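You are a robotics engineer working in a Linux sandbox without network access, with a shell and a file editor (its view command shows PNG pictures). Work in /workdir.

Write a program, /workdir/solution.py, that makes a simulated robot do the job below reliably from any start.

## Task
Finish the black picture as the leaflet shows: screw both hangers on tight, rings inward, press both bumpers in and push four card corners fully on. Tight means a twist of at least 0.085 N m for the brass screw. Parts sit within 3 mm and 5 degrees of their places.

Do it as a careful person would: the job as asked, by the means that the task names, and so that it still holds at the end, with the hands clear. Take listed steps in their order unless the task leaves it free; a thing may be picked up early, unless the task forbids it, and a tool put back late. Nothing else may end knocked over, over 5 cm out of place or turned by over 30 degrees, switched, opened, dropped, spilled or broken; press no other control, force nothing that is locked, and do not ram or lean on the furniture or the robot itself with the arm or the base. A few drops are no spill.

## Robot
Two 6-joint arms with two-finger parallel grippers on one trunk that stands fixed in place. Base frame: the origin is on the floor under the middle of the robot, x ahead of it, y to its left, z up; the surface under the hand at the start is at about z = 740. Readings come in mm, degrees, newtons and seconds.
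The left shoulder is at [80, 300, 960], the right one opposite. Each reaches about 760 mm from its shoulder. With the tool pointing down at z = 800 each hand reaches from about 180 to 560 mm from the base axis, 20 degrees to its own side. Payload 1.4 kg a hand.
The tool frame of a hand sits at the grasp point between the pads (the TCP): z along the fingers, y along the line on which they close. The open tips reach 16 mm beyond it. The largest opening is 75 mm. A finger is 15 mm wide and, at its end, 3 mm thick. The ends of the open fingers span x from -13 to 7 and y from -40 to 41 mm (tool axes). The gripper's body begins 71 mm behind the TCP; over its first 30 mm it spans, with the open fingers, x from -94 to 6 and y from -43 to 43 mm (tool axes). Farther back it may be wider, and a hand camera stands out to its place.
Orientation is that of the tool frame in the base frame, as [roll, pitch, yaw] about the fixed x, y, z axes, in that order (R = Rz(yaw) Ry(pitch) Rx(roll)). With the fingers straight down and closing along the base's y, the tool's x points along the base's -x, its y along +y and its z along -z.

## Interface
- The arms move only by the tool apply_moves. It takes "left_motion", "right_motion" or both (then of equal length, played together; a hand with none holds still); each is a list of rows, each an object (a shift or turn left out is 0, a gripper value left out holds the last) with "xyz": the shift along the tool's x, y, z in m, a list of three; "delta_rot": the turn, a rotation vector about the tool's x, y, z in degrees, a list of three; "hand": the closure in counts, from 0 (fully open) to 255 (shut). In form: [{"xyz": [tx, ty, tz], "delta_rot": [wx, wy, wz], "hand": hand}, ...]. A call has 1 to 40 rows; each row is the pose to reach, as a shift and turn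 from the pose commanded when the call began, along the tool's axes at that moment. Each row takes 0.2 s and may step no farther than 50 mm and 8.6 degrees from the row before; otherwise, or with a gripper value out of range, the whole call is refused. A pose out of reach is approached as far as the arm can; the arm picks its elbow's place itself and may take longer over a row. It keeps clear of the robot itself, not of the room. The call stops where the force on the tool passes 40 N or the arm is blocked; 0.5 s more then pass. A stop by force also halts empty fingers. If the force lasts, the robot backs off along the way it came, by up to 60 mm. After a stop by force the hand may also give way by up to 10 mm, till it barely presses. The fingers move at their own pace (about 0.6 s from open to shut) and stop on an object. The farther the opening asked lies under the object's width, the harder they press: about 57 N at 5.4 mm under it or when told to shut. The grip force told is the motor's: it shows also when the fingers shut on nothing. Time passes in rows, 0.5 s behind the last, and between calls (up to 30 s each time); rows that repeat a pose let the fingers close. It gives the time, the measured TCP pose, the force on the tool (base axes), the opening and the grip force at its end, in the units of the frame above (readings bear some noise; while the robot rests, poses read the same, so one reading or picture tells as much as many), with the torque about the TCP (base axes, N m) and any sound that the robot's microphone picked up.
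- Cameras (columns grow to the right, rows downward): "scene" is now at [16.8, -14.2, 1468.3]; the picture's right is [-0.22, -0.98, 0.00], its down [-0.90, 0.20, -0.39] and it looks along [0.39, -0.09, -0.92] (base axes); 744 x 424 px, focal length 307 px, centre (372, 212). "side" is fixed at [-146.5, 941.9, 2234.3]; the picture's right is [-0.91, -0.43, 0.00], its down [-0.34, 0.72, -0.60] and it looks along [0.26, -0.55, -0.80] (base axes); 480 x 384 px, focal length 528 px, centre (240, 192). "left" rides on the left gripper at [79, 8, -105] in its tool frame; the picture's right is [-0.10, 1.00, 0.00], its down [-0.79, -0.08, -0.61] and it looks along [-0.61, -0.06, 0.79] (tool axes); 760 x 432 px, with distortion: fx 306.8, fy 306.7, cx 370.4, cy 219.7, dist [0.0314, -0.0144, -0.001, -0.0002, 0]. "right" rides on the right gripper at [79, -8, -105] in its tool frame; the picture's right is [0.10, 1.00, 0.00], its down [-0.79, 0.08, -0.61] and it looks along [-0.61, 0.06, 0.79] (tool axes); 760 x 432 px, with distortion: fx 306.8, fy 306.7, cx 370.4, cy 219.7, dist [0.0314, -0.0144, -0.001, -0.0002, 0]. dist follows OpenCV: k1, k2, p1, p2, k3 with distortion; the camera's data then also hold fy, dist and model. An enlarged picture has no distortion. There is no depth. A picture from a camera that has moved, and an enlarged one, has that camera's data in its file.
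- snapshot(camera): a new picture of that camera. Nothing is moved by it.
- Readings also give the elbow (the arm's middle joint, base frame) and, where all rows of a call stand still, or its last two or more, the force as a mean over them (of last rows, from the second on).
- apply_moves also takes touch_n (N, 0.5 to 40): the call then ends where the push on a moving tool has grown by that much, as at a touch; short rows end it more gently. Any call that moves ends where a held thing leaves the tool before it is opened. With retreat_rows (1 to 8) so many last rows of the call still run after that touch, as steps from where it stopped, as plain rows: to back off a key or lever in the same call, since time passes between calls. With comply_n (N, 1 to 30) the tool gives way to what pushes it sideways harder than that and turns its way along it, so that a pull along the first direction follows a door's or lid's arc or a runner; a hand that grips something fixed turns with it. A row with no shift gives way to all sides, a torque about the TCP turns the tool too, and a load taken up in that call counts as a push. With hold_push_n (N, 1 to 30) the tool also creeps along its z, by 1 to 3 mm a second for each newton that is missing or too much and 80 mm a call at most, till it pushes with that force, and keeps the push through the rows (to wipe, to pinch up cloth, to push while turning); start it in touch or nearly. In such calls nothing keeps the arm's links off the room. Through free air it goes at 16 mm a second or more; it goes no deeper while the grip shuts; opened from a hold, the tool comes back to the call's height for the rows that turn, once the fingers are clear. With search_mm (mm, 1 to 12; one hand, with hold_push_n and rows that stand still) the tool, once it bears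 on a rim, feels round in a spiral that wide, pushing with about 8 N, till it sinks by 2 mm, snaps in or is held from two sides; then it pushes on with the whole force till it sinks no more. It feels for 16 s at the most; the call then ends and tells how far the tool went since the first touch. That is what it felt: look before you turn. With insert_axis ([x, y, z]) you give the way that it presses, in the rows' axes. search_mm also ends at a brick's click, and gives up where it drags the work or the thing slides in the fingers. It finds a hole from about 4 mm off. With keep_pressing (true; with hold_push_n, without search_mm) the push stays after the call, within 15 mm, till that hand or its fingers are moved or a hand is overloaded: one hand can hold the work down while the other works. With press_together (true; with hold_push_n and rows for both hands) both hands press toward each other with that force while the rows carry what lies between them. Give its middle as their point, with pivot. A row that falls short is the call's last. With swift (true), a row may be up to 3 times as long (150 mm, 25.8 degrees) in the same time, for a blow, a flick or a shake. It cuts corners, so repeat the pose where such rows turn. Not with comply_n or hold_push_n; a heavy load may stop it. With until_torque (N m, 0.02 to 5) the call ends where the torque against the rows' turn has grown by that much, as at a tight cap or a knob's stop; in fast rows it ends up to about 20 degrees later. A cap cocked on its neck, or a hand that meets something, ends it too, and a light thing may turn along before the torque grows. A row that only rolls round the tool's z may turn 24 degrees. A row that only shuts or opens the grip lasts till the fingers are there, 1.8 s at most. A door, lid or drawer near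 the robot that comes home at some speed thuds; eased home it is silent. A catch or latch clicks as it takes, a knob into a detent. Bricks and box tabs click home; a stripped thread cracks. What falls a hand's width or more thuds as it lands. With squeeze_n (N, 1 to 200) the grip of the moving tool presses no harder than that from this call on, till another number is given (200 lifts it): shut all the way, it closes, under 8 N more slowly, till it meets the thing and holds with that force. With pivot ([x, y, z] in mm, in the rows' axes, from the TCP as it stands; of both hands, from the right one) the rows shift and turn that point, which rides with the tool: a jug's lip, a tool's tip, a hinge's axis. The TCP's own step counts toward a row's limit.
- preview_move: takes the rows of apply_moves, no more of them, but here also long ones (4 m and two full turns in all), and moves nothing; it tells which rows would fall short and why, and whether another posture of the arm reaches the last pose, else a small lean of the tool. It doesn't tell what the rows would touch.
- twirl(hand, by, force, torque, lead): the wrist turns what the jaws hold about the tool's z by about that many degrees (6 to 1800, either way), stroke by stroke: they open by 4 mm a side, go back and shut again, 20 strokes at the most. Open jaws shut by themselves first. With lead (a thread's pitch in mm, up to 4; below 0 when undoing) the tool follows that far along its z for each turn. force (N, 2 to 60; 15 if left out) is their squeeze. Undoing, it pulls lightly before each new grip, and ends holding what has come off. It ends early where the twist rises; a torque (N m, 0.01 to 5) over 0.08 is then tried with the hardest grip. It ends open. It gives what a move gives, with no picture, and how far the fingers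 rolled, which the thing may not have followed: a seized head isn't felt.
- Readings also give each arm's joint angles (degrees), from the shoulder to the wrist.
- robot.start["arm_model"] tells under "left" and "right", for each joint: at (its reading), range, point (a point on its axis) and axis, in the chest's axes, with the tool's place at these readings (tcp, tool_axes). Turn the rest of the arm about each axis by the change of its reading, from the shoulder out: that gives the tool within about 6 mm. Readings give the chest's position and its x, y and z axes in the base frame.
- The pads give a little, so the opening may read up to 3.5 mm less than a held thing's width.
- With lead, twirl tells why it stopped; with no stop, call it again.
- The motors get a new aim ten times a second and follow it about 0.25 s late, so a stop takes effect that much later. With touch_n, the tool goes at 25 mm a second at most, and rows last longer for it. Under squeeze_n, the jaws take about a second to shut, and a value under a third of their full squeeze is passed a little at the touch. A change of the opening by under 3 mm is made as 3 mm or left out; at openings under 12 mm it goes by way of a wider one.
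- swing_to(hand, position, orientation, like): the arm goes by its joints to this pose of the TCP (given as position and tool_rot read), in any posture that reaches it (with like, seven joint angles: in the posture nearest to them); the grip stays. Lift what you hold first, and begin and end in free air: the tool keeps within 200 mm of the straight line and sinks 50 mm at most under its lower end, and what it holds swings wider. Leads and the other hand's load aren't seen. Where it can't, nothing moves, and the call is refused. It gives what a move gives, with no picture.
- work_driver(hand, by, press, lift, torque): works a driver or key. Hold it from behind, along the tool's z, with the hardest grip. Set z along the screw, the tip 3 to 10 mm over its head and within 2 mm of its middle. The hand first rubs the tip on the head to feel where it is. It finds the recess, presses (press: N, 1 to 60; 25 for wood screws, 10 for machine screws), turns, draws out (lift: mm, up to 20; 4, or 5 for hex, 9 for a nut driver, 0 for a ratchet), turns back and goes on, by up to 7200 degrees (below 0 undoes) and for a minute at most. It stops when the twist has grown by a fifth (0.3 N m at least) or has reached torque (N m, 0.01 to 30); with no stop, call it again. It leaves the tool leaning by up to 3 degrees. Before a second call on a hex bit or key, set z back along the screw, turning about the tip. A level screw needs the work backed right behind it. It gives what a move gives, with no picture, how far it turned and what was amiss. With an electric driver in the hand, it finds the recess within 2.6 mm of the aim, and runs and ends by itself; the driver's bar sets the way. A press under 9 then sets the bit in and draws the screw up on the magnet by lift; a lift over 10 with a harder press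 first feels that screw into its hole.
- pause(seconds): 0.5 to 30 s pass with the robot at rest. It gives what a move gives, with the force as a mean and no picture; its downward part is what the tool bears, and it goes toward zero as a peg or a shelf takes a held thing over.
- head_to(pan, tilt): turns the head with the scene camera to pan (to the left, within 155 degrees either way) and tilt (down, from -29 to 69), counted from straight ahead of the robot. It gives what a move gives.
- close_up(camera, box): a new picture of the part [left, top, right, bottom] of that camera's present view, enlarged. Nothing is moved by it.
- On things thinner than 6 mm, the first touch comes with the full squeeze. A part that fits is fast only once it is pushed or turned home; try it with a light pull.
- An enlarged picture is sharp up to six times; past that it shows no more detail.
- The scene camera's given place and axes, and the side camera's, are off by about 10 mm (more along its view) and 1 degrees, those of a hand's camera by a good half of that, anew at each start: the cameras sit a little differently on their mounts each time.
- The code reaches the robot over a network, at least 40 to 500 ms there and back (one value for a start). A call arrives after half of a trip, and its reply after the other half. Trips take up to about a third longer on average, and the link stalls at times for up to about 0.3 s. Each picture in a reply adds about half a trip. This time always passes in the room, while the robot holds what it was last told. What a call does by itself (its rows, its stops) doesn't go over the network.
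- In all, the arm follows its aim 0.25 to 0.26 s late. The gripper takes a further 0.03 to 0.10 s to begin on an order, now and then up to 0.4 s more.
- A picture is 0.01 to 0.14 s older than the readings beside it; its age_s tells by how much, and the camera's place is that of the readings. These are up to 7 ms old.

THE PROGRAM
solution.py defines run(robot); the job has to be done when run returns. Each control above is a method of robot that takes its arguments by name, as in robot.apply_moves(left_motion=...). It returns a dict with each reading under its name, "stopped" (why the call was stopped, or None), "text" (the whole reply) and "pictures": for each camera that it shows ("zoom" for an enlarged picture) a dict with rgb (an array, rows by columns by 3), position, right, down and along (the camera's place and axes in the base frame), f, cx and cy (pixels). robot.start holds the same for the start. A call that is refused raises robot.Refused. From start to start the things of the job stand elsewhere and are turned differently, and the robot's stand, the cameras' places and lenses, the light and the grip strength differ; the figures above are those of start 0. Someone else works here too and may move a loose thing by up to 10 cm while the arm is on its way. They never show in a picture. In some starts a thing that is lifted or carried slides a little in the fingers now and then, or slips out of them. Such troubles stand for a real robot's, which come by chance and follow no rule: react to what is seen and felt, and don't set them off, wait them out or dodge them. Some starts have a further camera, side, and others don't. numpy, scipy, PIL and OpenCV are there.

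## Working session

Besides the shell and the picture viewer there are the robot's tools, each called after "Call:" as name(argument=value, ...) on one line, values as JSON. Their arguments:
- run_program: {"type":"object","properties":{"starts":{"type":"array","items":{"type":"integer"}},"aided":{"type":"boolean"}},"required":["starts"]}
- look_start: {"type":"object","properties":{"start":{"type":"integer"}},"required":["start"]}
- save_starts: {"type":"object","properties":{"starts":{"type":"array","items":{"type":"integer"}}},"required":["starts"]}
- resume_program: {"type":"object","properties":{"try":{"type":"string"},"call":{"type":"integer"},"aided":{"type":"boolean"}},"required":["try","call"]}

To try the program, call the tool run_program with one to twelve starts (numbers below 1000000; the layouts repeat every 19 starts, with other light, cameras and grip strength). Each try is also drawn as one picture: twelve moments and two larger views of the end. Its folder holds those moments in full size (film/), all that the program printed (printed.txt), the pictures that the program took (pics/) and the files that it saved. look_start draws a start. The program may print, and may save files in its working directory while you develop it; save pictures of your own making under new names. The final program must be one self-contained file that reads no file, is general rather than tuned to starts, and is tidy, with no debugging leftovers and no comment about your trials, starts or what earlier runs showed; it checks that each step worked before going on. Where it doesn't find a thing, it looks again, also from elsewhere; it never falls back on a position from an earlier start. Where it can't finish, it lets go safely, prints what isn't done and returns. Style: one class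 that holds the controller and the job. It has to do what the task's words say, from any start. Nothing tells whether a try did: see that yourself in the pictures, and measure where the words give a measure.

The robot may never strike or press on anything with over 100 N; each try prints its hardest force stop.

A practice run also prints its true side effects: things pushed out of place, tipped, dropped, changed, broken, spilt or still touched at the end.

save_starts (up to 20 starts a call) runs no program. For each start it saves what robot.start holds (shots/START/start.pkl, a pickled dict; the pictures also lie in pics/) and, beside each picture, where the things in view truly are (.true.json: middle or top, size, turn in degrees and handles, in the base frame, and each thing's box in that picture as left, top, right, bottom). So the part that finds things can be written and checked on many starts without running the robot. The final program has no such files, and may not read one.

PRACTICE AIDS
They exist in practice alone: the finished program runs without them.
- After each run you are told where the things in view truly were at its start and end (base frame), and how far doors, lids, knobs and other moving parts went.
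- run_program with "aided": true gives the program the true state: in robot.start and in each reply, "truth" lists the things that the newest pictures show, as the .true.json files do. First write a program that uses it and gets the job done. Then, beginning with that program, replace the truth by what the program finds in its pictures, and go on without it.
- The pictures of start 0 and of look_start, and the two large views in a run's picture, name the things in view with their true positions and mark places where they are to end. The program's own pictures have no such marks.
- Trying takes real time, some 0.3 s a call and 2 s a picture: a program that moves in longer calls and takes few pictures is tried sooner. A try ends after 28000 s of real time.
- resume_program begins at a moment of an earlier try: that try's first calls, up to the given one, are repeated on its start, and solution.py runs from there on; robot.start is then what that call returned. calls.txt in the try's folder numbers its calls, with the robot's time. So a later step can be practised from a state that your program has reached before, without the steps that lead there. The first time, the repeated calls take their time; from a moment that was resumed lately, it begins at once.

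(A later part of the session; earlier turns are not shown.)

```bash
cd /workdir; cat src/l_whole.py src/k_job.py
```

```text
    # ------------------------------------------------------------ the whole job

    def review(self, part, guess=None):
        """Checks with the scene camera that the part is where it is taken or guessed to be, and places it anew."""
        if self.hangs(part):
            return self.check_seat(part)
        model, pose = part.model, part.pose if guess is None else guess
        middle, poses = carry(pose, model.middle), [pose]
        view = self.mask_parts(self.mask_room(self.look_at(None, middle, model.radius + 10)), part)
        if model is SCREW and norm((pose - self.picture @ part.seat)[:2, 3]) < 2.5:
            model, poses = SCREW_HEAD, self.picture @ part.seat @ shift(z=-np.linspace(0, SCREW_TRAVEL, 7))
        reach, turns = (0.4 * model.radius, np.arange(-30.0, 31, 6)) if len(poses) == 1 else (0.8, (0.0,))
        fit = max((self.refit(view, model, start, reach, ON_LEVEL, turns) for start in poses),
                  key=lambda fit: fit.score - 0.1 * norm((fit.pose - poses[0])[:2, 3]))
        print('   review', part.name, gap(fit.pose, pose), round(fit.score, 2), round(fit.seen, 2), 'v', view.index)  # DEV
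        if fit.seen > 0.45:
            part.pose, part.hint = fit.pose if fit.score > 0.5 else None, middle

    def put_back(self, arm):
        """Empties the hand: what it holds goes back to where it came from, unless it may be in its hole."""
        part = arm.held
        if not self.holding(arm):
            part.pose, part.hint, arm.held, arm.weight = None, self.tool(arm)[:3, 3], None, 0.0
            self.set_jaws(arm, arm.hold.width + 12)
            return
        if part is self.driver:
            self.stow_driver(arm)
            return
        pose, seat = self.tool(arm) @ arm.grip, self.picture @ part.seat
        away = (pose - seat)[:3, 3]
        if part.model is CORNER and norm(away) < 60 and away[2] < 15:
            way = unit(pose[:3, 2] * (1, 1, 0))
            self.glide(arm, shift(*way * max(0, (carry(seat, CORNER_TIP) - pose[:3, 3]) @ way + 8)) @ self.tool(arm), stride=4)
        if part.model is CORNER or norm(away[:2]) > 3 or away[2] > 3:
            if norm((arm.source - self.tool(arm))[:3, 3]) > 15:
                self.approach(arm, [self.backed(arm.source, 25), self.backed(arm.source, 40)])
                self.swoop(arm, arm.source, arm.grip[:3, 3], 7, 1)
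            self.glide(arm, shift(z=0.5) @ arm.source, stride=3, learn=0)
        self.let_go(arm, None)

    def recover(self):
        """Puts back what is held, clears the view and finds again what the hands were near."""
        hands = np.array([self.tool(arm)[:3, 3] for arm in self.arms])
        for arm in self.arms:
            if arm.held:
                self.put_back(arm)
        for arm in self.arms:
            if not self.park(arm):
                self.glide(arm, self.backed(self.tool(arm), 30))
                self.park(arm)
        self.require(self.track_picture(5) or self.track_picture(120), 'the picture is not seen to lie level')
        for part in self.parts:
            seat = carry(self.picture @ part.seat, part.model.middle)
            if part.pose is not None and not part.tight and norm(hands - part.pose[:3, 3]).min() < 110:
                self.review(part)
            if part.model is CORNER and (part.pose is None or part.pose[2, 3] < PICTURE_Z - 30 and norm(hands - seat).min() < 110):
                self.check_seat(part)
            elif part.pose is None and norm(part.hint - seat) < 35:
                self.review(part, self.picture @ part.seat)
        lost = [part for part in self.parts if part.pose is None]
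        for group in ([part for part in lost if (part.model is CORNER) == large] for large in (False, True)):
            if group:
                self.scan(group, by_hand=True)

    def give_up(self, arm):
        """Lowers what the hand holds till it bears on something, and lets it go."""
        tool = self.tool(arm)
        drop = carry(tool @ arm.grip, arm.held.model.few)[:, 2].min() - TABLE_Z
        way = self.joints_for(arm, shift(z=np.linspace(0, -drop, 9)) @ tool)
        self.send(arm, self.rows_along(arm, way, 5), touch_n=3)
        self.let_go(arm, None)

    def attempt(self, step, part, tries=6):
        """Does the step, over again if it goes wrong."""
        for _ in range(tries):
            try:
                if self.upset or part.pose is None:
                    self.recover()
                self.upset, self.setbacks = False, part.setbacks
                print('STEP', step.__name__, part.name, '#', self.robot.n, self.robot.clock)  # DEV
                return step(part)
            except (RuntimeError, self.robot.Refused) as trouble:
                print(f'{part.name}: {trouble}')
                trouble_seen(self)  # DEV
                self.upset = True
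                part.setbacks += 1

    def list_parts(self):
        """The parts that the leaflet asks for, each with its seat in the picture's axes."""
        seats = [(HANGER, shift(*hole) @ turn('z', -90 * np.sign(hole[1]))) for hole in SCREW_HOLES]
        seats += [(SCREW, shift(*hole, -1)) for hole in SCREW_HOLES] + [(BUMPER, shift(*hole, -6)) for hole in BUMPER_HOLES]
        seats += [(CORNER, corner_seat(quadrant)) for quadrant in sorted(QUADRANTS, reverse=True)]
        for model, seat in seats:
            row = ('upper ' if seat[0, 3] > 0 else 'lower ') * (model is CORNER)
            self.parts.append(Record(name=f'{row}{"left" if seat[1, 3] > 0 else "right"} {model.name}', model=model, seat=seat,
                                     pose=None, hint=self.boards[model is CORNER][:3, 3], setbacks=0, relays=0, tight=False))
        for hanger, screw in zip(self.kind(HANGER), self.kind(SCREW)):
            screw.hanger = hanger

    def kind(self, *models):
        return [part for part in self.parts if part.model in models]

    def done(self, part):
        return part.tight if part.model in (SCREW, BUMPER) else self.sits(part, 3, 5)

    def inspect(self, part):
        """Looks at the fitted part once more, with the hands clear."""
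        for arm in self.arms:
            self.require(not arm.held and self.park(arm), 'the hands are not clear')
        self.review(part)

    def prepare(self):
        """Finds everything, learns the arms' faults and gets the picture within reach."""
        self.require(self.survey(), 'the picture, the boards and the driver are not all found')
        self.list_parts()
        self.scan(self.kind(HANGER, SCREW, BUMPER))
        self.scan(self.kind(CORNER))
        for arm in self.arms[::-1]:
            self.require(self.calibrate(arm), f"the {arm.name} hand's camera does not find the picture")
        checkpoint(self)  # DEV
        self.attempt(self.draw_picture, Record(name='cradle', model=CRADLE, pose=self.picture, setbacks=0), 2)

    def run(self):
        try:
            self.prepare()
        except (RuntimeError, self.robot.Refused) as trouble:
            print(f'Nothing is done: {trouble}.')
            return
        for _ in range(2):
            for step, model in ((self.mount_hanger, SCREW), (self.tighten, SCREW),
                                (self.fit_bumper, BUMPER), (self.fit_corner, CORNER)):
                for part in self.kind(model):
                    if skipped(self, step, part): continue  # DEV
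                    if not self.done(part):
                        self.attempt(step, part)
                self.upset = self.upset or any(arm.held for arm in self.arms)
            for part in self.kind(HANGER, CORNER):
                self.attempt(self.inspect, part, 2)
            undone = [part.name for part in self.parts if not self.done(part)]
            undone += [f'putting back the {arm.held.name}' for arm in self.arms if arm.held]
            if not undone:
                print('The picture is finished.')
                return
            if STAGES != 'msbc': break  # DEV
        for arm in self.arms:
            if arm.held:
                self.give_up(arm)
            self.park(arm)
        print('Not done:', ', '.join(undone))
    # ------------------------------------------------------------ the steps of the job

    def offset(self, part):
        """The shift and turn of the part from its seat, in the picture's axes."""
        gaps = gap(inverse(self.picture) @ part.pose @ part.model.alike, part.seat)
        return gaps[norm(gaps[:, 3:]).argmin()] * (1, 1, 1, 1, 1, part.model.alike is not ROUND)

    def sits(self, part, distance, angle):
        return part.pose is not None and norm(self.offset(part)[:3]) < distance and norm(self.offset(part)[3:]) < angle

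    def in_hole(self, part):
        return self.sits(part, SCREW_TRAVEL + 2, 20) and norm(self.offset(part)[:2]) < 2.5

    def measure(self, arm, part, reach=4, doubt=ON_LEVEL, needed=True):
        """Places a part on the picture anew with the hand's camera. Gives the picture's pose as this arm finds it."""
        picture = self.see_picture(arm)
        fit = self.see_part(arm, part, picture @ inverse(self.picture) @ part.pose, reach, doubt)
        if fit.score > 0.42:
            part.pose = self.picture @ inverse(picture) @ fit.pose
        elif needed:
            self.lose(part)
        print('   OFFSET', part.name, self.offset(part), end=''); true_offset(self, part) or print()  # DEV
        return picture

    def draw_picture(self, cradle):
        """Slides the cradle a little nearer by its post where the picture's upper corners are hard to reach."""
        entries, costs = corner_entries()
        reach = min(max((self.hold_ease(arm, part, self.picture @ part.seat @ entries, CORNER.holds)[0].max(1) * (1 - costs)).max()
                        for arm in self.arms) for part in self.parts if part.model is CORNER)
        distance, way = CRADLE_TRAVEL - norm((self.picture - cradle.pose)[:3, 3]), -self.picture[:3, 0]
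        if reach > 0.4 or distance < 12:
            return
        distances = np.arange(distance, 10, -7)
        distance, move = max(zip(distances, self.best_moves(cradle, [self.picture], [0], self.picture @ shift(-distances))),
                             key=lambda choice: choice[0] * min(choice[1].merit, 0.4))
        self.require(move.merit > 0, 'the cradle is out of reach')
        arm, pad, force, gone = move.arm, np.array([0, 0, 10.0]), 4, 0.0
        print('draw', arm.name, move.hold.pitch, round(move.merit, 2), round(reach, 2), '#', self.robot.n, self.robot.clock); tell(self, 'cradle', 'black')  # DEV
        self.approach(arm, [self.backed(move.tools[0], 30)], move.hold.opening)
        tool = self.see_picture(arm) @ inverse(move.hold.grip)
        self.glide(arm, self.backed(tool, 25), tool)
        self.settle(arm, tool, pad, 0.8)
        self.set_jaws(arm, 0)
        gripped = abs(arm.opening - move.hold.width) < 4
        while gripped and gone < distance - 1 and force < 16:
            self.push(arm, shift(*way * min(gone + 5, distance)) @ tool, pad, way * force, 5)
            before, gone = gone, (carry(self.tool(arm), pad) - carry(tool, pad)) @ way
            force += 0.8 * (gone - before < 1.5)
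        tool = self.tool(arm)
        self.push(arm, tool, pad, (0, 0, 0))
        self.set_jaws(arm, move.hold.opening + 10)
        self.glide(arm, shift(*way * 4) @ self.backed(tool, 30))
        self.park(arm)
        self.place_picture(shift(*way * gone) @ self.picture)
        self.require(self.track_picture(20) and gone > distance / 2, 'the cradle did not slide')
        tell(self, 'cradle', 'black')  # DEV

    def lay_hanger(self, hanger):
        """Lays the hanger over its hole."""
        move = self.bring(hanger, [hanger.seat])
        arm = move.arm
        self.hover(move)
        self.gauge(arm, hanger.seat, (1, 1 / 2))
        for _ in range(3):
            tool = self.tool_with(arm, shift(z=-0.2) @ self.see_picture(arm) @ hanger.seat)
            error = gap(self.tool(arm) @ arm.grip, tool @ arm.grip)
            print('   slid', error, '#', self.robot.n)  # DEV
            if norm(error[:2]) < 0.55 and abs(error[5]) < 1.5 or norm(error[3:5]) > 8:
                break
            self.settle(arm, tool, arm.grip[:3, 3], 0.4, (1, 1, 0.2))
        self.let_go(arm, self.picture @ hanger.seat)
        self.measure(arm, hanger)

    def stand_screw(self, screw, hanger):
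        """Stands the screw in its hole, through the hanger: it is in when its tip gets under the picture's back."""
        move = self.bring(screw, [screw.seat])
        arm, seat, trim = move.arm, screw.seat[:3, 3], np.zeros(2)
        self.hover(move)
        self.measure(arm, hanger)
        besides = shift(np.array([-13.0, 13]), 0, 1) @ screw.seat
        ways = shift(*(self.picture @ (besides - screw.seat))[:, :3, 3].T) @ move.tools[1]
        self.gauge(arm, besides[self.ease(arm, ways, arm.opening, (screw.name,)).argmax()], (1,))

        def is_in(miss):
            return miss[2] < 0.5 - 0.2 * max(0, norm(miss[:2]) - 0.8)

        for rehearsals in [(1, 1 / 2), (), (1 / 2,)] * 2:
            astray = self.offset(hanger)[:2]
            self.require(norm(astray) < 5, 'the hanger has moved')
            aim = astray * max(0.4, 1 - 0.6 / (norm(astray) + 0.01))
            miss = self.lower(arm, shift(*aim + trim, 2.4) @ screw.seat, 3, rehearsals)[0] - seat
            print('   tried', miss, 'aim', aim, 'trim', trim, end=''); true_offset(self, screw) or print()  # DEV
            trim = np.clip(trim - 0.55 * (miss[:2] - aim), -4, 4)
            for radius in (0, 1.5, 2.5):
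                if not is_in(miss) and (miss[2] < 1.7 or radius < 2):
                    miss = self.rub(arm, np.array([aim * (miss[2] > 1.7), (0, 0)]) - miss[:2], radius) - seat
                    print('   rubbed', miss, radius, end=''); true_offset(self, screw) or print()  # DEV
            if is_in(miss) or self.tug(arm, seat + miss):
                self.let_go(arm, self.picture @ screw.seat)
                self.measure(arm, screw, 4, spread(1, 1, 0.1, 4, 4, 1))
                hanger.pose = shift(*(screw.pose - hanger.pose)[:2, 3]) @ hanger.pose
                self.measure(arm, hanger, 8)
                return
            self.measure(arm, hanger, 6, needed=False)
        self.require(False, 'the screw does not find its hole')

    def square_hanger(self, hanger):
        """Turns the hanger straight on its screw by its ring."""
        move = self.best_moves(hanger, [self.picture @ hanger.seat], [0], [hanger.pose], RING_HOLDS)[0]
        self.require(move.merit > 0, "the hanger's ring is out of reach")
        arm, hand = move.arm, inverse(move.hold.grip)
        print('square', hanger.name, arm.name, move.hold.width, move.hold.pitch, round(move.merit, 2), '#', self.robot.n, self.robot.clock)  # DEV
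        self.approach(arm, [self.backed(move.tools[1], 25), self.backed(move.tools[1], 35)], 40)
        picture = self.measure(arm, hanger)
        way = picture @ hanger.seat @ turn('z', np.linspace(self.offset(hanger)[5], 0, 4)) @ hand
        self.glide(arm, self.backed(way[0], 22), way[0], opening=34)
        self.settle(arm, way[0], (0, 0, 10), 0.7, (0.4, 1, 0.4))
        self.set_jaws(arm, 0, 8)
        self.glide(arm, *way[1:], stride=4, learn=0)
        hanger.pose = self.picture @ hanger.seat
        for _ in range(6):
            self.measure(arm, hanger, 4, spread(1, 1, 0.5, 4, 2, 5), False)
            if abs(self.offset(hanger)[5]) < 1.5:
                break
            self.nudge(arm, -hanger.pose[:3, 1] * np.clip(0.25 * self.offset(hanger)[5], -1, 1))
        self.set_jaws(arm, 34)
        self.glide(arm, self.backed(self.tool(arm), 25), stride=16)
        hanger.pose = self.picture @ hanger.seat
        self.measure(arm, hanger)

    def mount_hanger(self, screw):
        """Gets the hanger straight on its place with the screw standing in it."""
        hanger = screw.hanger
        for _ in range(6):
            if self.in_hole(screw) and self.sits(hanger, 2.5, 180):
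                if self.sits(hanger, 2.5, 3):
                    return
                self.square_hanger(hanger)
            elif self.sits(hanger, 2.2, 15):
                self.stand_screw(screw, hanger)
            else:
                self.lay_hanger(hanger)
        self.require(False, 'the hanger does not stay in place')

    def tighten(self, screw):
        if not any(arm.held for arm in self.arms):
            self.mount_hanger(screw)
            self.take_driver()
        self.require(self.in_hole(screw), 'the screw is not in its hole')
        self.drive(next(arm for arm in self.arms if arm.held), screw)

    def plug_bumper(self, bumper):
        """Puts the bumper's stem into its hole."""
        move = self.bring(bumper, [shift(z=2) @ bumper.seat])
        arm, mouth, trim = move.arm, shift(z=6) @ bumper.seat, np.zeros(2)
        self.hover(move)
        for rehearsals in [(1, 1 / 2), (), (1 / 2,)] * 2:
            place, eye = self.lower(arm, shift(*trim) @ mouth, 4, rehearsals)
            hole = mouth[:3, 3] + (place - eye) * np.clip(place[2], -1, 1) / (place - eye)[2]
            trim = np.clip(trim + 0.55 * (hole - place)[:2], -4, 4)
            print('   tried', place - mouth[:3, 3], place - hole, end=''); true_offset(self, bumper) or print()  # DEV
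            for radius in (0, 2, 3.5):
                if place[2] > -1.8:
                    place = self.rub(arm, (hole - place)[None, :2], radius)
                    print('   rubbed', place - hole, radius, end=''); true_offset(self, bumper) or print()  # DEV
            if place[2] < -1.8:
                self.nudge(arm, (0, 0, -4.8 - place[2]))
                self.let_go(arm, self.picture @ shift(z=2) @ bumper.seat)
                return
            self.glide(arm, shift(z=6) @ self.tool(arm), stride=2.2, learn=0)
        self.require(False, "the bumper's stem does not go in")

    def fit_bumper(self, bumper):
        """Plugs the bumper in and presses it with the fingertips till it snaps."""
        if not self.in_hole(bumper):
            self.plug_bumper(bumper)
        yaw, pitch = (grid.ravel() for grid in np.meshgrid(np.arange(0.0, 360, 15), np.arange(-30.0, 31, 6)))
        tip, top = np.array([0, 0, 15.0]), bumper.seat @ shift(z=15.6)
        stances = turn('z', yaw) @ DOWN @ turn('y', pitch) @ shift(*-tip)
        ways = self.picture @ top @ shift(z=np.array([0.0, 25])) @ stances[:, None]
        efforts = np.min([self.effort(arm, self.joints_for(arm, ways[:, 1])) for arm in self.arms], 0)
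        arm, index = self.best_tool(ways, np.abs(pitch) / 60 + efforts / 1000, (bumper.name,))
        print('press', bumper.name, arm.name, yaw[index], pitch[index], '#', self.robot.n, self.robot.clock)  # DEV
        self.approach(arm, [ways[index, 1]], 0)
        picture = self.measure(arm, bumper, 4, spread(1, 1, 1, 3, 3, 1))
        tool = picture @ top @ stances[index]
        self.glide(arm, shift(z=5) @ tool)
        self.settle(arm, shift(z=4) @ tool, tip, 0.9)
        heard = ''
        for force in (8, 16, 22, 27, 31):
            ran = self.push(arm, shift(z=1.5) @ tool, tip, (0, 0, -force), 4, 1)
            heard += self.reply['text']
            if 'snap' in heard or not ran:
                break
        self.push(arm, shift(z=2) @ tool, tip, (0, 0, 0))
        self.glide(arm, shift(z=25) @ tool)
        bumper.pose = self.picture @ bumper.seat
        if 'snap' not in heard:
            self.measure(arm, bumper, 4, spread(0.3, 0.3, 2, 2, 2, 1))
            self.require(bumper.setbacks and self.sits(bumper, 1.2, 5), 'the bumper did not snap in')
        bumper.tight = True

    def hangs(self, part):
        return part.model is CORNER and self.sits(part, 42, 45) and abs(self.offset(part)[2]) < 8

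    def bite(self, corner, pose):
        """How deep the picture reaches into the corner at this pose."""
        return carry(inverse(pose) @ self.picture @ corner.seat, (0, 0, CORNER_DEPTH))[2]

    def check_seat(self, corner):
        """Looks with the scene camera whether and how a corner hangs on this one's seat."""
        start = self.picture @ corner.seat @ shift(z=14)
        view = self.mask_parts(self.mask_room(self.look_at(None, carry(start, CORNER.middle), 60), ()), corner)
        level = self.refit(view, CORNER_TOP, start, 26, ON_LEVEL, np.arange(-36.0, 37, 4))
        drooping = align(view, CORNER_TOP, level.pose, spread(2, 2, 1.5, 4, 4, 3), self.reaches(view, CORNER_TOP, start))
        fit = drooping if drooping.score > level.score + 0.1 else level
        lip = align(view, CORNER_LIP, fit.pose, spread(1, 1, 1, 1, 1, 1), (3, 2))
        if fit.score > 0.6 and lip.score > 0.45 and fit.seen > 0.6 and self.bite(corner, fit.pose) > 4:
            corner.pose = fit.pose
        elif self.hangs(corner) and fit.seen > 0.6:
            corner.pose, corner.hint = None, start[:3, 3]
        print('   SEAT', corner.name, np.round([level.score, drooping.score, lip.score, fit.seen], 2), self.hangs(corner) and self.offset(corner), 'v', view.index, end=''); true_offset(self, corner) or print()  # DEV

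    def stand_back(self, arm, corner):
        """Clears the view and looks how the corner hangs."""
        self.park(arm)
        self.require(self.track_picture(5), 'the picture has moved')
        self.check_seat(corner)
        self.require(corner.pose is not None, 'the corner has come off')

    def hang_corner(self, corner):
        """Slips the corner partly on: its upper lip first, then the lower one."""
        entries, costs = corner_entries()
        move = self.bring(corner, corner.seat @ entries, costs)
        arm, entry = move.arm, inverse(self.picture) @ move.poses[1]
        depth = carry(inverse(entry) @ corner.seat, (0, 0, CORNER_DEPTH))[2]

        def stage(picture, reach, height, tilt):
            pose = picture @ entry @ shift(0, 11.5 + height, depth - reach) @ turn('x', -tilt) @ shift(y=-11.5)
            return self.tool_for(CORNER, pose, arm.grip, move.tools[1])

        tilt = max((11, 8, 5, 2), key=lambda tilt: min(3, self.limit_margin(self.joints_for(arm, stage(self.picture, -6, 6, tilt)))))
        self.approach(arm, [stage(self.picture, -10, 14, tilt), stage(self.picture, -6, 8, tilt), stage(self.picture, -6, 8, 0)])
        self.see_held(arm)
        picture = self.see_picture(arm)
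        lip = carry(inverse(stage(picture, depth, 0, 0)) @ picture @ entry, (0, 11.5, 0))
        self.glide(arm, stage(picture, -4, 3, tilt), stage(picture, 0.25 * tilt, 2.5, tilt), stride=6)
        self.settle(arm, stage(picture, 0.3 * tilt, 2.5, tilt), lip, 0.9, (1, 1, 1))
        self.glide(arm, stage(picture, 0.3 * tilt, -2, tilt), stride=3, learn=0)
        self.glide(arm, stage(picture, 6, -2, tilt / 2), stage(picture, 11, -1.2, tilt / 5), stride=2, learn=0)
        where(self, arm, stage(picture, 11, -1.2, tilt / 5), lip, f'tilt {tilt} depth {depth:.0f}'); true_offset(self, corner)  # DEV
        self.glide(arm, stage(picture, depth, 0, 0), stride=3, learn=0)
        self.see_held(arm)
        hung = self.picture @ inverse(picture) @ self.tool(arm) @ arm.grip
        self.require(self.bite(corner, hung) > 11, 'the corner does not go on')
        self.let_go(arm, hung)
        self.stand_back(arm, corner)

    def push_corner(self, corner, urge):
        """Pushes the corner home by its tip with the back of a finger, facing the way that the tip has to go.

        The more urge, the more that counts against an easy stance, and the harder it pushes.
        """
        yaw, lean, pitch, side = (grid.ravel() for grid in np.meshgrid(
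            np.arange(-42.0, 43, 6), (-8.0, -2, 4, 15, 26), np.arange(-75.0, 76, 7.5), (1, -1)))
        pads = np.c_[np.zeros(len(side)), 2.3 * side, np.full(len(side), 12.5)]
        stances = (turn('y', yaw) @ shift(yaw / 12, 0, 0.3 * np.maximum(11 - lean, 0)) @ turn('x', 90 + lean)
                   @ turn('z', 90 + 90 * side) @ turn('y', pitch) @ shift(*-pads.T))
        home, outward = corner.seat @ shift(*CORNER_TIP), turn('y', yaw)[:, :3, 2]
        tip = inverse(self.picture @ home) @ corner.pose @ shift(*CORNER_TIP)
        start = tip[:3, 3] * (1, 0, 1)
        stops = np.array([start + (0, 32, 0) + 9 * outward, start + 8 * outward, start / 2 + 0 * outward, 0 * outward, 8 * outward])
        ways = home @ shift(*stops.T) @ stances[:, None]
        skew, course = np.degrees(np.arctan2(tip[0, 2:], tip[2, 2:] + (0, 2)))
        costs = urge * np.abs(yaw - np.clip(course, -42, 42)) / 90 + np.abs(lean - 15) / 80 + np.abs(pitch) / 400
        costs += np.maximum(np.abs(yaw - skew) - 42, 0) / 10 + 0.1 * self.setbacks * self.random.random(len(yaw))
        arm, index = self.best_tool(self.picture @ ways[:, [0, 1, 4]], 1 - np.exp(-costs), (corner.name,))
        print('push', corner.name, arm.name, yaw[index], lean[index], pitch[index], 'course', round(course), '#', self.robot.n, self.robot.clock)  # DEV
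        self.approach(arm, shift(z=np.array([15.0, 0])) @ self.picture @ ways[index, 0], 0)
        picture = self.see_picture(arm)
        way = picture @ ways[index]
        self.glide(arm, *way[:2])
        self.glide(arm, *way[2:4], stride=3, learn=0)
        for force in (2.5, min(4 + urge, 7)):
            self.push(arm, way[3], pads[index], -force * (picture @ home)[:3, :3] @ outward[index], 3)
        self.glide(arm, way[4], shift(z=15) @ way[0])
        corner.pose = self.picture @ corner.seat
        self.stand_back(arm, corner)

    def fit_corner(self, corner):
        if not self.hangs(corner):
            self.hang_corner(corner)
        for urge in (1, 2, 3, 4):
            if self.sits(corner, 2.2 + 0.2 * self.setbacks, 3):
                return
            self.push_corner(corner, urge)
        self.require(self.sits(corner, 2.6, 3), 'the corner does not go home')
```

```bash
cd /workdir; cat src/g_plan.py src/h_handle.py
```

```text
    # ------------------------------------------------------------ choosing a hold

    def ease(self, arm, tools, opening, ignore=()):
        """How well the arm can take each tool pose: below 0 not at all, from about 1 on with room to spare."""
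        joints = self.joints_for(arm, tools)
        least = np.minimum(self.limit_margin(joints) - 2, (joints[:, 2] - 24) * 0.6) / 12
        valid = least > -0.15
        least[valid] = np.minimum(least[valid], self.clearance(arm, joints[valid], opening, ignore, fine=True) / 10)
        strain = 0.08 * (joints[:, 4] / 70)**2 + 0.04 * (joints[:, 5] / 120)**2 + 0.15 * (1 + tools[:, 2, 2])
        strain += 0.15 * (1 + tools[:, 2, :3] @ arm.mount[:3, 2])**2
        return np.minimum(least, 1 + 0.1 * np.clip(least, 0, 2.5) - strain)

    @staticmethod
    def backed(tools, distance):
        """The tool poses drawn back from the work, upward and along the fingers."""
        way = unit((0, 0, 1) - 0.6 * tools[..., :3, 2])
        way = unit(way - (way * tools[..., :3, 1]).sum(-1, keepdims=True) * tools[..., :3, 1])
        return shift(*np.moveaxis(way * distance, -1, 0)) @ tools

    def hold_ease(self, arm, part, poses, holds, alike=None):
        """For each pose of the part and each hold, the best ease and its tool pose."""
        grips, openings, worth = (np.array([getattr(hold, key) for hold in holds]) for key in ('grip', 'opening', 'worth'))
        tools = np.reshape(poses, (-1, 1, 1, 4, 4)) @ (part.model.alike if alike is None else alike) @ inverse(grips)[:, None]
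        ease = np.full(tools.shape[:3], -1.0)
        for opening in np.unique(openings):
            some = (openings[:, None] == opening) & (tools[..., 2, 2] < -0.2)
            ease[some] = self.ease(arm, tools[some], opening, (part.name,))
            some &= ease > 0
            ease[some] = np.minimum(ease[some], self.ease(arm, self.backed(tools[some], 25), opening, (part.name,)))
        if part.model is not DRIVER:
            ease *= np.interp(tools[..., 2, :3] @ arm.mount[:3, 2], (-0.3, 0), (1, 0.4))
        for snag in self.snags:
            ease *= 1 - 0.6 * np.exp(-np.square((tools - snag) / (0.6, 0.6, 0.6, 15)).sum((-2, -1)))
        return ease.max(2) * worth, np.take_along_axis(tools, ease.argmax(2)[..., None, None, None], 2)[:, :, 0]

    def best_moves(self, part, anchors, costs, poses, holds=None):
        """For each of the poses, the best way to carry the part between it and one of the anchor poses."""
        moves, holds = [Record(merit=-1.0)] * len(poses), holds or part.model.holds
        for arm in self.arms:
            ease, anchor_tools = self.hold_ease(arm, part, anchors, holds)
            ease = np.minimum(ease, 1.3) * (1 - np.reshape(costs, (-1, 1)))
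            usable = np.flatnonzero(ease.max(0) > 0.01)
            if len(usable) == 0:
                continue
            far_ease, tools = self.hold_ease(arm, part, poses, [holds[k] for k in usable])
            merit = np.minimum(ease.max(0)[usable], far_ease) * 0.8 + (ease.max(0)[usable] + far_ease) * 0.1
            merit[far_ease < 0.01] = -1
            merit *= 1 - min(0.5, 0.2 * self.setbacks) * self.random.random(merit.shape)
            for index, best in enumerate(merit.argmax(1)):
                if merit[index, best] > max(0, moves[index].merit):
                    anchor = ease[:, usable[best]].argmax()
                    moves[index] = Record(merit=merit[index, best], arm=arm, hold=holds[usable[best]],
                                          poses=(anchors[anchor], poses[index]),
                                          tools=(anchor_tools[anchor, usable[best]], tools[index, best]))
        return moves

    def free_places(self, part, rest):
        """Poses in which the part could wait on the picture's back, so resting."""
        model, yaws = part.model, np.arange(0.0, 360, 20)
        reach = PICTURE_HALF - max(20, 0.62 * model.radius)
        spots = [(-1, 0), (-0.4, 0), (0.3, 0), (-0.5, 1), (-0.5, -1), (-1, 1), (-1, -1), (1, 1), (1, -1)]
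        if len(model.alike) > 4:
            spots, yaws = spots[1:5], yaws[::2] if abs(rest[2, 2]) < 0.99 else yaws[:1]
        poses = np.vstack([self.picture @ shift(*reach * spot) @ turn('z', yaws) @ rest for spot in spots])
        body = carry(poses, ((model.few[:, None] + model.few) / 2).reshape(-1, 3))
        room = [self.box_distance(box, body).min(1) for box in self.obstacles((part.name, *self.boxes))]
        return poses[np.min(room, 0) > 9] if room else poses

    def set_downs(self, part, places):
        """Moves that leave the part at one of the places, each with the place's index."""
        model = part.model
        for tilt, height in itertools.product(model.tilts, (0, 4) if model is HANGER else (0,)):
            drops = places @ shift(*model.middle) @ tilt @ shift(*-model.middle)
            drops = shift(z=PICTURE_Z + height - carry(drops, model.points)[..., 2].min(1)) @ drops
            for index, move in enumerate(self.best_moves(part, [part.pose], [0], drops)):
                if move.merit > 0:
                    move.rest, move.grace = places[index], 1 if np.allclose(tilt, UPRIGHT) and not height else 0.8
                    yield index, move

    def next_move(self, part, goals, costs):
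        """The move that takes the part to one of the goal poses or, where no hold serves both, toward it."""
        firm = [hold for hold in part.model.holds if hold.width > 3]
        direct = self.best_moves(part, goals, costs, [part.pose], firm)[0]
        if direct.merit > 0:
            direct.poses, direct.tools, direct.rest = direct.poses[::-1], direct.tools[::-1], None
        if direct.merit > (0.45 if part.relays < 2 else 0):
            return direct
        choices, merit = [(direct.merit + 0.3 * np.sign(direct.merit), direct)], operator.itemgetter(0)
        waits = [places for places in (self.free_places(part, rest) for rest in part.model.waits) if len(places)]
        for places in waits:
            onward = np.array([move.merit for move in self.best_moves(part, goals, costs, places, firm)])
            best = np.argsort(-onward)[:min(30, (onward > 0).sum())]
            choices += [(min(move.merit, onward[best[index]]) * move.grace, move)
                        for index, move in (self.set_downs(part, places[best]) if len(best) else ())]
        if part.pose[2, 3] > PICTURE_Z - 10:
            waits = [places for places in waits if places[0, 2, :3] @ part.pose[2, :3] < 0.9 or max(choices, key=merit)[0] <= 0]
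        for places in waits if max(choices, key=merit)[0] < 0.3 else ():
            nearest = np.argsort(norm(carry(inverse(self.picture) @ places, part.model.middle) - (-50, 0, 0)))[:18]
            choices += [(0.25 * move.merit * move.grace, move) for _, move in self.set_downs(part, places[nearest])]
        return max(choices, key=merit)[1]

    # ------------------------------------------------------------ measuring

    def mask_parts(self, view, but=None):
        """Hides the known parts in the view, all but one and the plate under it."""
        for part in self.parts:
            poses = [self.tool(arm) @ arm.grip for arm in self.arms if arm.held is part] + [part.pose]
            if part is not but and poses[0] is not None and carry(inverse(view.pose), poses[0][:3, 3])[2] > 70:
                pieces = part.model.pieces[getattr(but, 'hanger', None) is part:]
                hide(view, [carry(poses[0], piece) for piece in pieces], 2 + int(view.focal[0] / 400))
        return view

    @staticmethod
    def reaches(view, model, pose):
        grain = norm(pose[:3, 3] - view.pose[:3, 3]) / view.focal[0]
        return np.maximum(np.array([1.2, 0.7, 0.35, 0.2]) * model.pitch**0.5 / grain, 2)

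    def refit(self, view, model, pose, reach, doubt, turns=(0.0,)):
        """Finds a resting part again within reach of the pose. Gives the fit."""
        middle = carry(pose, model.middle)
        poses = shift(*middle) @ turn('z', np.array(turns)) @ shift(*-middle) @ pose
        starts = [start for _, start in search(view, model, poses, reach, model.pitch / 3, 3, (doubt[0, 0] / doubt[2, 2])**0.5)]
        return max((align(view, model, start, doubt, self.reaches(view, model, pose)) for start in [pose] + starts),
                   key=lambda fit: fit.score * min(1, 0.5 + fit.seen))

    def see_part(self, arm, part, pose, reach, doubt):
        """Looks closely for the part near the pose. Gives the fit."""
        model = part.model
        view = self.mask_parts(self.look_at(arm, carry(pose, model.middle), model.radius + reach), part)
        round_on_end = len(model.alike) > 4 and abs(pose[2, 2]) > 0.95
        fit = self.refit(view, model, pose, reach, doubt, (0.0,) if round_on_end else np.arange(-2, 3) * min(reach, 8))
        fit.eye = view.pose[:3, 3]
        print('   see', part.name, gap(fit.pose, pose), round(fit.score, 2), round(fit.seen, 2), 'v', view.index)  # DEV
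        return fit

    def see_picture(self, arm):
        """The picture's pose as this arm finds it from where it is, as far as its camera shows it."""
        view, fits = self.mask_parts(self.look(arm)), []
        for ring in (np.vstack([np.zeros(3), circle(3, count=5)]), circle(6.5, count=10)):
            fits += [align(view, TAPED_PICTURE, start, spread(2, 2, 0.8, 0.2, 0.2, 0.7), (7, 5, 3, 2))
                     for start in shift(*ring.T) @ self.picture]
            fit = align(view, TAPED_PICTURE, max(fits, key=lambda fit: fit.score).pose, spread(2, 2, 1, 0.3, 0.3, 0.7), (3, 2, 2))
            if fit.score > 0.62:
                break
        print('   picture', gap(fit.pose, self.picture), round(fit.score, 2), round(fit.seen, 2), 'v', view.index)  # DEV
        return fit.pose if fit.score > 0.42 and fit.seen > 0.07 else self.picture

    def holding(self, arm):
        return -4.5 < arm.opening - arm.hold.width < 3

    def see_held(self, arm):
        """Measures how the part sits in the fingers."""
        self.require(self.holding(arm), f'the {arm.held.model.name} is not in the hand')
        model, grip = arm.held.model, arm.grip
        view = self.look_at(arm, carry(self.tool(arm) @ grip, model.middle), model.radius + 6)
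        view.pose = self.camera(arm)
        reaches, doubt = self.reaches(view, model, grip), spread(*model.wobble)
        fit = align(view, model, grip, doubt, np.r_[1.5 * reaches[0], reaches])
        pitches = np.arange(-12.0, 13, 4) if fit.score > 0.7 else np.arange(-48.0, 49, 4)
        skews = np.array([0.0] if fit.score > 0.7 or model is not HANGER else [0.0, 12, -12, 25, -25])
        slips = (shift(z=10) @ turn('z', skews)[:, None] @ turn('y', pitches) @ shift(z=-10)).reshape(-1, 4, 4)
        firm = fit  # DEV
        for _, start in search(view, model, slips @ grip, 9, model.pitch / 3, 3, 1):
            slid = align(view, model, start, spread(1.5, 0.7, 1.5, 2, 5, 3), reaches)
            if slid.score * min(1, slid.seen / max(fit.seen, 0.3)) > fit.score + 0.12:
                fit, doubt = slid, spread(3, 3, 3, 10, 15, 10)
        print('   held', gap(fit.pose, grip), round(firm.score, 2), 'SLID' * (fit is not firm), round(fit.score, 2), round(fit.seen, 2), arm.opening, 'v', view.index)  # DEV
        self.require(fit.score > 0.3, f'the {model.name} is not seen in the hand')
        arm.grip, _ = merge(grip, 4 * doubt, fit, view.pose[:3, 3], 0.05, 0.04)

    # ------------------------------------------------------------ picking up and putting down

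    @staticmethod
    def require(condition, trouble):
        if not condition:
            raise RuntimeError(trouble)

    @staticmethod
    def tool_for(model, pose, grip, near):
        """The tool pose, nearest to the given one, that has a part at this pose in this grip."""
        tools = pose @ (turn('z', np.arange(0, 360, 0.5)) if len(model.alike) > 4 else model.alike) @ inverse(grip)
        return tools[norm(gap(tools, near)[:, 3:]).argmin()]

    def approach(self, arm, tools, opening=None):
        """Travels to one of the tool poses, to the first that leaves ample room."""
        self.require(self.park(self.other(arm)), 'the other arm is in the way')
        goals = self.joints_for(arm, np.array(tools))
        goals = goals[(self.limit_margin(goals) > 1.5) & (self.clearance(arm, goals, opening) > 1)]
        room = np.minimum(self.clearance(arm, goals, opening, fine=True), 24)
        for joints in goals[np.argsort(4 * np.arange(len(goals)) - room)]:
            if self.travel(arm, joints, opening):
                return
            self.require(not arm.held or self.holding(arm), 'the load has left the hand')
        self.require(False, 'there is no free way')

    def lose(self, part):
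        """Forgets where the part is, and gives up the step."""
        part.hint, part.pose = carry(part.pose, part.model.middle), None
        self.let_downs.append(part.hint)
        self.require(False, f'the {part.model.name} is not where it was')

    def close_in(self, move, part):
        """Takes the open fingers round the part, placing it anew from three views on the way.

        Gives the tool's pose, or None where the part turns out to lie otherwise than the move was planned for.
        """
        arm, hold, tool, model = move.arm, move.hold, move.tools[0], part.model
        opening = hold.opening
        self.approach(arm, [tool @ shift(-25, 0, -70), shift(z=45) @ self.backed(tool, 25),
                            self.backed(tool, 45), self.backed(tool, 25)], max(opening, 40))
        view = self.mask_parts(self.look_at(arm, carry(part.pose, model.middle), model.radius + 14), part)
        fit = self.identify(view, model, project(view, carry(part.pose, model.middle)), part.pose)
        print('   first', part.name, gap(fit.pose, part.pose) if fit.score else '', round(fit.score, 2), 'v', view.index)  # DEV
        if fit.score < 0.42:
            self.lose(part)
        part.pose, doubt = merge(fit.pose, spread(6, 6, 2, 1.5, 1.5, 10), fit, view.pose[:3, 3], 0.1)
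        for distance, reach in ((12, 4), (0, 2)):
            tool = self.tool_for(model, part.pose, hold.grip, tool)
            change = gap(tool, move.tools[0]) / (5, 5, 5, 10, 10, 10)
            if distance and norm(change) > 1 and self.ease(arm, tool[None], opening, (part.name,))[0] < 0.6 * move.merit:
                return None
            self.require(self.limit_margin(self.joints_for(arm, tool)) > 0.7, f'the {model.name} is out of reach')
            self.glide(arm, self.backed(tool, 2 * distance + 3), self.backed(tool, distance), stride=8 + distance, opening=opening)
            fit = self.see_part(arm, part, part.pose, reach, spread(4, 4, 2, 1.5, 1.5, 8))
            if distance and fit.score < 0.4:
                self.lose(part)
            if fit.score > 0.35:
                part.pose, doubt = merge(part.pose, doubt + spread(0.2, 0.2, 0.2, 0.1, 0.1, 0.1), fit, fit.eye, 0.1)
        return self.tool_for(model, part.pose, hold.grip, tool)

    def pinch(self, arm, part, hold, tool):
        """Shuts the fingers on the part, with the tool at this pose, and lifts it. A pose that fails is shunned later."""
        n = self.robot.n  # DEV
        error = self.settle(arm, tool, (0, 0, 11), 0.8, (1, 0.7, 1))
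        self.snags.append(tool)
        self.require(error < np.clip(0.25 * hold.width, 2, 2 + self.setbacks), f'the fingers do not get to the {part.model.name}')
        self.set_jaws(arm, 0, hold.squeeze)
        arm.held, arm.hold, arm.source = part, hold, tool
        arm.grip = inverse(self.tool(arm)) @ tool @ hold.grip
        arm.grip = shift(y=-carry(arm.grip @ inverse(hold.grip), (0, 0, 10))[1]) @ arm.grip
        print('   pinch', round(error, 2), self.robot.n - n, 'w', arm.opening, gap(arm.grip, hold.grip))  # DEV
        self.require(self.holding(arm), f'the fingers missed the {part.model.name}')
        self.glide(arm, shift(z=5) @ tool, self.backed(tool, 25))
        self.see_held(arm)
        self.snags.pop()

    def hover(self, move):
        """Carries the part to just over where the move puts it."""
        arm = move.arm
        tool = self.tool_for(arm.held.model, move.poses[1], arm.grip, move.tools[1])
        self.approach(arm, [self.backed(tool, 25), self.backed(tool, 35), self.backed(move.tools[1], 25)])
        self.see_held(arm)

    def tool_with(self, arm, pose):
        """The tool pose that has the held part at this pose."""
        tool = self.tool_for(arm.held.model, pose, arm.grip, self.tool(arm))
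        self.require(self.limit_margin(self.joints_for(arm, tool)) > 0.7, 'the place is out of reach')
        return tool

    def lower(self, arm, goal, depth, rehearsals=(1, 1 / 2, 1 / 3)):
        """Rehearses the way to just over the goal (picture axes), then aims the held part that much under it.

        Gives where the part and the camera have got to, in the picture's axes.
        """
        point = arm.grip[:3, 3]
        for height, learn in [(3.2, learn) for learn in rehearsals] + [(-depth, 0)]:
            tool = self.tool_with(arm, self.see_picture(arm) @ goal)
            self.require(self.swoop(arm, tool, point, height, learn), 'something is in the way')
            print('   swoop', gap(self.tool(arm) @ arm.grip, tool @ arm.grip)[:3], '#', self.robot.n)  # DEV
        return self.locate(arm)

    def locate(self, arm):
        """Where the held part and the camera are, in the picture's axes."""
        self.see_held(arm)
        return (inverse(self.see_picture(arm)) @ self.tool(arm) @ np.array([arm.grip, self.camera(arm)]))[:, :3, 3]

    def rub(self, arm, steps, radius):
        """Slides the held part's tip by the steps (picture axes) and round the last, pressing lightly so that a hole catches it.

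        Gives where the part has got to, in the picture's axes.
        """
        steps = np.vstack([steps, steps[-1] + circle(radius, count=8)[np.arange(9 * (radius > 0)) % 8, :2], steps[-1]])
        arm.weight = -1.0
        ran = self.glide(arm, *shift(*self.picture[:3, :2] @ steps.T) @ self.tool(arm), stride=1.2, learn=0)
        arm.weight = 0.0
        self.require(ran, 'something is in the way')
        return self.locate(arm)[0]

    def tug(self, arm, place):
        """Lifts the held part a little from its place (picture axes). Tells whether it stays fast on the picture."""
        tool = self.tool(arm)
        picture = shift(*(tool @ arm.grip)[:3, 3] - carry(self.picture, place)) @ self.picture
        self.glide(arm, shift(z=6) @ tool, stride=2.2, learn=0)
        self.see_held(arm)
        view, hinge = self.mask_parts(self.look(arm)), shift(y=-np.sign(place[1]) * PICTURE_HALF[1])
        tipped = picture @ hinge @ turn('x', np.sign(place[1]) * np.arange(0, 2, 0.6)) @ inverse(hinge)
        fit = max((align(view, TAPED_PICTURE, start, spread(2, 2, 2, 1, 1, 1), (8, 6, 4, 3, 2, 2)) for start in tipped),
                  key=lambda fit: fit.score)
        rise = (inverse(fit.pose if fit.score > 0.42 else picture) @ self.tool(arm) @ arm.grip)[2, 3] - place[2]
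        print('   tug', round(rise, 2), round(fit.score, 2), 'read', round((self.tool(arm) - tool)[2, 3], 2))  # DEV
        fast = rise < (1 if fit.score > 0.42 else 3)
        if fast:
            self.glide(arm, tool, stride=2.2, learn=0)
        return fast

    def gauge(self, arm, goal, rehearsals):
        """Sets the held part on the picture's back, which tells how far along its line of sight it is held."""
        for rehearsals in (rehearsals, (), ()):
            place, eye = self.lower(arm, goal, 2.2, rehearsals)
            print('   gauge', place - goal[:3, 3])  # DEV
            step = self.picture[:3, :3] @ (eye - place) * np.clip(place[2], -2, 2) / (place - eye)[2]
            arm.grip = inverse(self.tool(arm)) @ shift(*step) @ self.tool(arm) @ arm.grip
            if -1.1 < place[2] < 2.2:
                return

    def set_down(self, move):
        """Leaves the held part on the picture's back, to be taken up anew."""
        arm, pose = move.arm, move.poses[1]
        self.hover(move)
        tool = self.tool_for(arm.held.model, pose, arm.grip, move.tools[1])
        if self.ease(arm, tool[None], arm.opening, (arm.held.name,))[0] < 0:
            tool = move.tools[1]
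        heights = [carry(place, arm.held.model.points)[:, 2].min() for place in (pose, tool @ arm.grip)]
        tool = shift(z=heights[0] - heights[1]) @ tool
        self.glide(arm, shift(z=5) @ tool, shift(z=2.5) @ tool)
        self.nudge(arm, (0, 0, tool[2, 3] - self.tool(arm)[2, 3] - 1.5))
        self.let_go(arm, move.rest)

    def let_go(self, arm, pose):
        """Opens the fingers and draws them back. The part is then taken to have the pose."""
        part, tool = arm.held, self.tool(arm)
        arm.held, arm.weight, part.pose, part.hint = None, 0.0, pose, tool[:3, 3]
        self.set_jaws(arm, arm.hold.opening)
        self.glide(arm, self.backed(tool, 28), stride=16)

    def bring(self, part, goals, costs=(0,)):
        """Takes the part in a hold that serves one of the goals (picture axes), if need be by way of the picture's back."""
        part.relays = 0
        for _ in range(7):
            move = self.choose_move(part, self.picture @ np.array(goals), costs)
            arm = move.arm
            print('move', part.name, arm.name, move.hold.width, move.hold.pitch, round(move.merit, 2), 'relay' * (move.rest is not None), '#', self.robot.n, self.robot.clock)  # DEV
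            tool = self.close_in(move, part)
            if tool is None:
                continue
            self.pinch(arm, part, move.hold, tool)
            if move.rest is None:
                return move
            self.set_down(move)
            part.relays += 1
        self.require(False, f'the {part.model.name} does not come to lie as needed')

    def choose_move(self, part, goals, costs):
        """The next move for the part. Where there is none, a loose twin takes its place, or it is drawn into the open."""
        for twin in [part] + [twin for twin in self.parts if twin.model is part.model and twin is not part]:
            if twin.pose is not None and (twin is part or not self.sits(twin, 25, 45) and not self.hangs(twin)):
                part.pose, twin.pose, part.hint, twin.hint = twin.pose, part.pose, twin.hint, part.hint
                sunk = self.level_under(carry(part.pose, [part.model.middle]))[0] - carry(part.pose, part.model.points)[:, 2].min()
                for rise in (np.clip(sunk, 0, 2) * (sunk < 3), 1.2):
                    part.pose = shift(z=rise) @ part.pose
                    move = self.next_move(part, goals, costs)
                    if move.merit > 0 and sum(norm((snag - move.tools[0])[:3, 3]) < 25 for snag in self.snags) < 3:
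                        return move
                part.pose = shift(z=-1.2) @ part.pose
        self.require(part.pose is not None, f'no {part.model.name} is found')
        self.drag_out(part)
        self.lose(part)

    def best_tool(self, tools, costs, ignore=()):
        """The arm and the index of the way, a row of tool poses, that suits shut fingers best."""
        eases = [self.ease(arm, tools.reshape(-1, 4, 4), 0, ignore).reshape(tools.shape[:2]).min(1) for arm in self.arms]
        side, index = np.unravel_index(np.argmax(np.array(eases) * (1 - costs)), np.shape(eases))
        self.require(eases[side][index] > 0, 'the fingers cannot get there')
        return self.arms[side], index

    def drag_out(self, part):
        """Presses the fingertips on the part and draws it away from what stands round it."""
        model, tip, heights = part.model, np.array([0, 0, 15.0]), carry(part.pose, part.model.points)[:, 2]
        spot = min(carry(part.pose, model.cores), key=lambda point: point[2])
        spot[2] = spot[2] + 1.5 if model is HANGER else heights.max()
        steps = circle(20 + 0.7 * model.radius, count=12)
        lines = spot * (1, 1, 0) + np.linspace(0.4 * steps, steps, 4)[:, :, None] + brick((0,), (0,), heights.min() + (4, 35, 70))
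        room = np.min([self.box_distance(box, lines).min(2) for box in self.obstacles((part.name,))
                       if self.box_corners(box)[:, 2].max() > heights.min() + 3], 0)
        gain = np.clip(room[-1] / 60, 0.02, 1) * np.clip(room.min(0) / 8, 0.02, 1) * (1 - 0.3 * self.random.random(len(steps)))
        gain *= carry(inverse(self.picture), spot + steps)[:, 0] > min(-165, carry(inverse(self.picture), spot)[0])
        way, bearing, lean, spin = (grid.ravel() for grid in np.meshgrid(
            np.argsort(-gain)[:5], np.arange(0.0, 360, 30), (8.0, 25, 40, 50, 60), np.arange(0.0, 360, 30)))
        stances = turn('z', bearing) @ turn('y', lean) @ turn('z', spin) @ DOWN @ shift(*-tip)
        tools = shift(*spot) @ shift(z=-carry(stances, np.vstack([FINGER_END, FINGER_END * (1, -1, 1)]))[..., 2].min(1)) @ stances
        ways = np.stack([shift(z=12) @ tools @ shift(z=-25), tools, shift(*steps[way].T) @ tools], 1)
        arm, index = self.best_tool(shift(z=1) @ ways, 1 - gain[way] * (1 - lean / 150), (part.name,))
        print('drag', part.name, arm.name, steps[way[index]], lean[index], '#', self.robot.n, self.robot.clock)  # DEV
        self.approach(arm, ways[index, :1], 0)
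        fit = self.see_part(arm, part, part.pose, 6, ON_LEVEL)
        above, start, end = shift(*(fit.pose - part.pose)[:2, 3] * (fit.score > 0.4)) @ ways[index]
        self.glide(arm, above, shift(z=3) @ start)
        self.settle(arm, shift(z=3) @ start, tip, 1.2)
        for tool in (start, end):
            self.push(arm, tool, tip, (0, 0, -2.5), 3, 1)
        self.glide(arm, shift(z=10) @ end, shift(z=22) @ end @ shift(z=-20))
        part.pose = shift(*steps[way[index]]) @ part.pose
```

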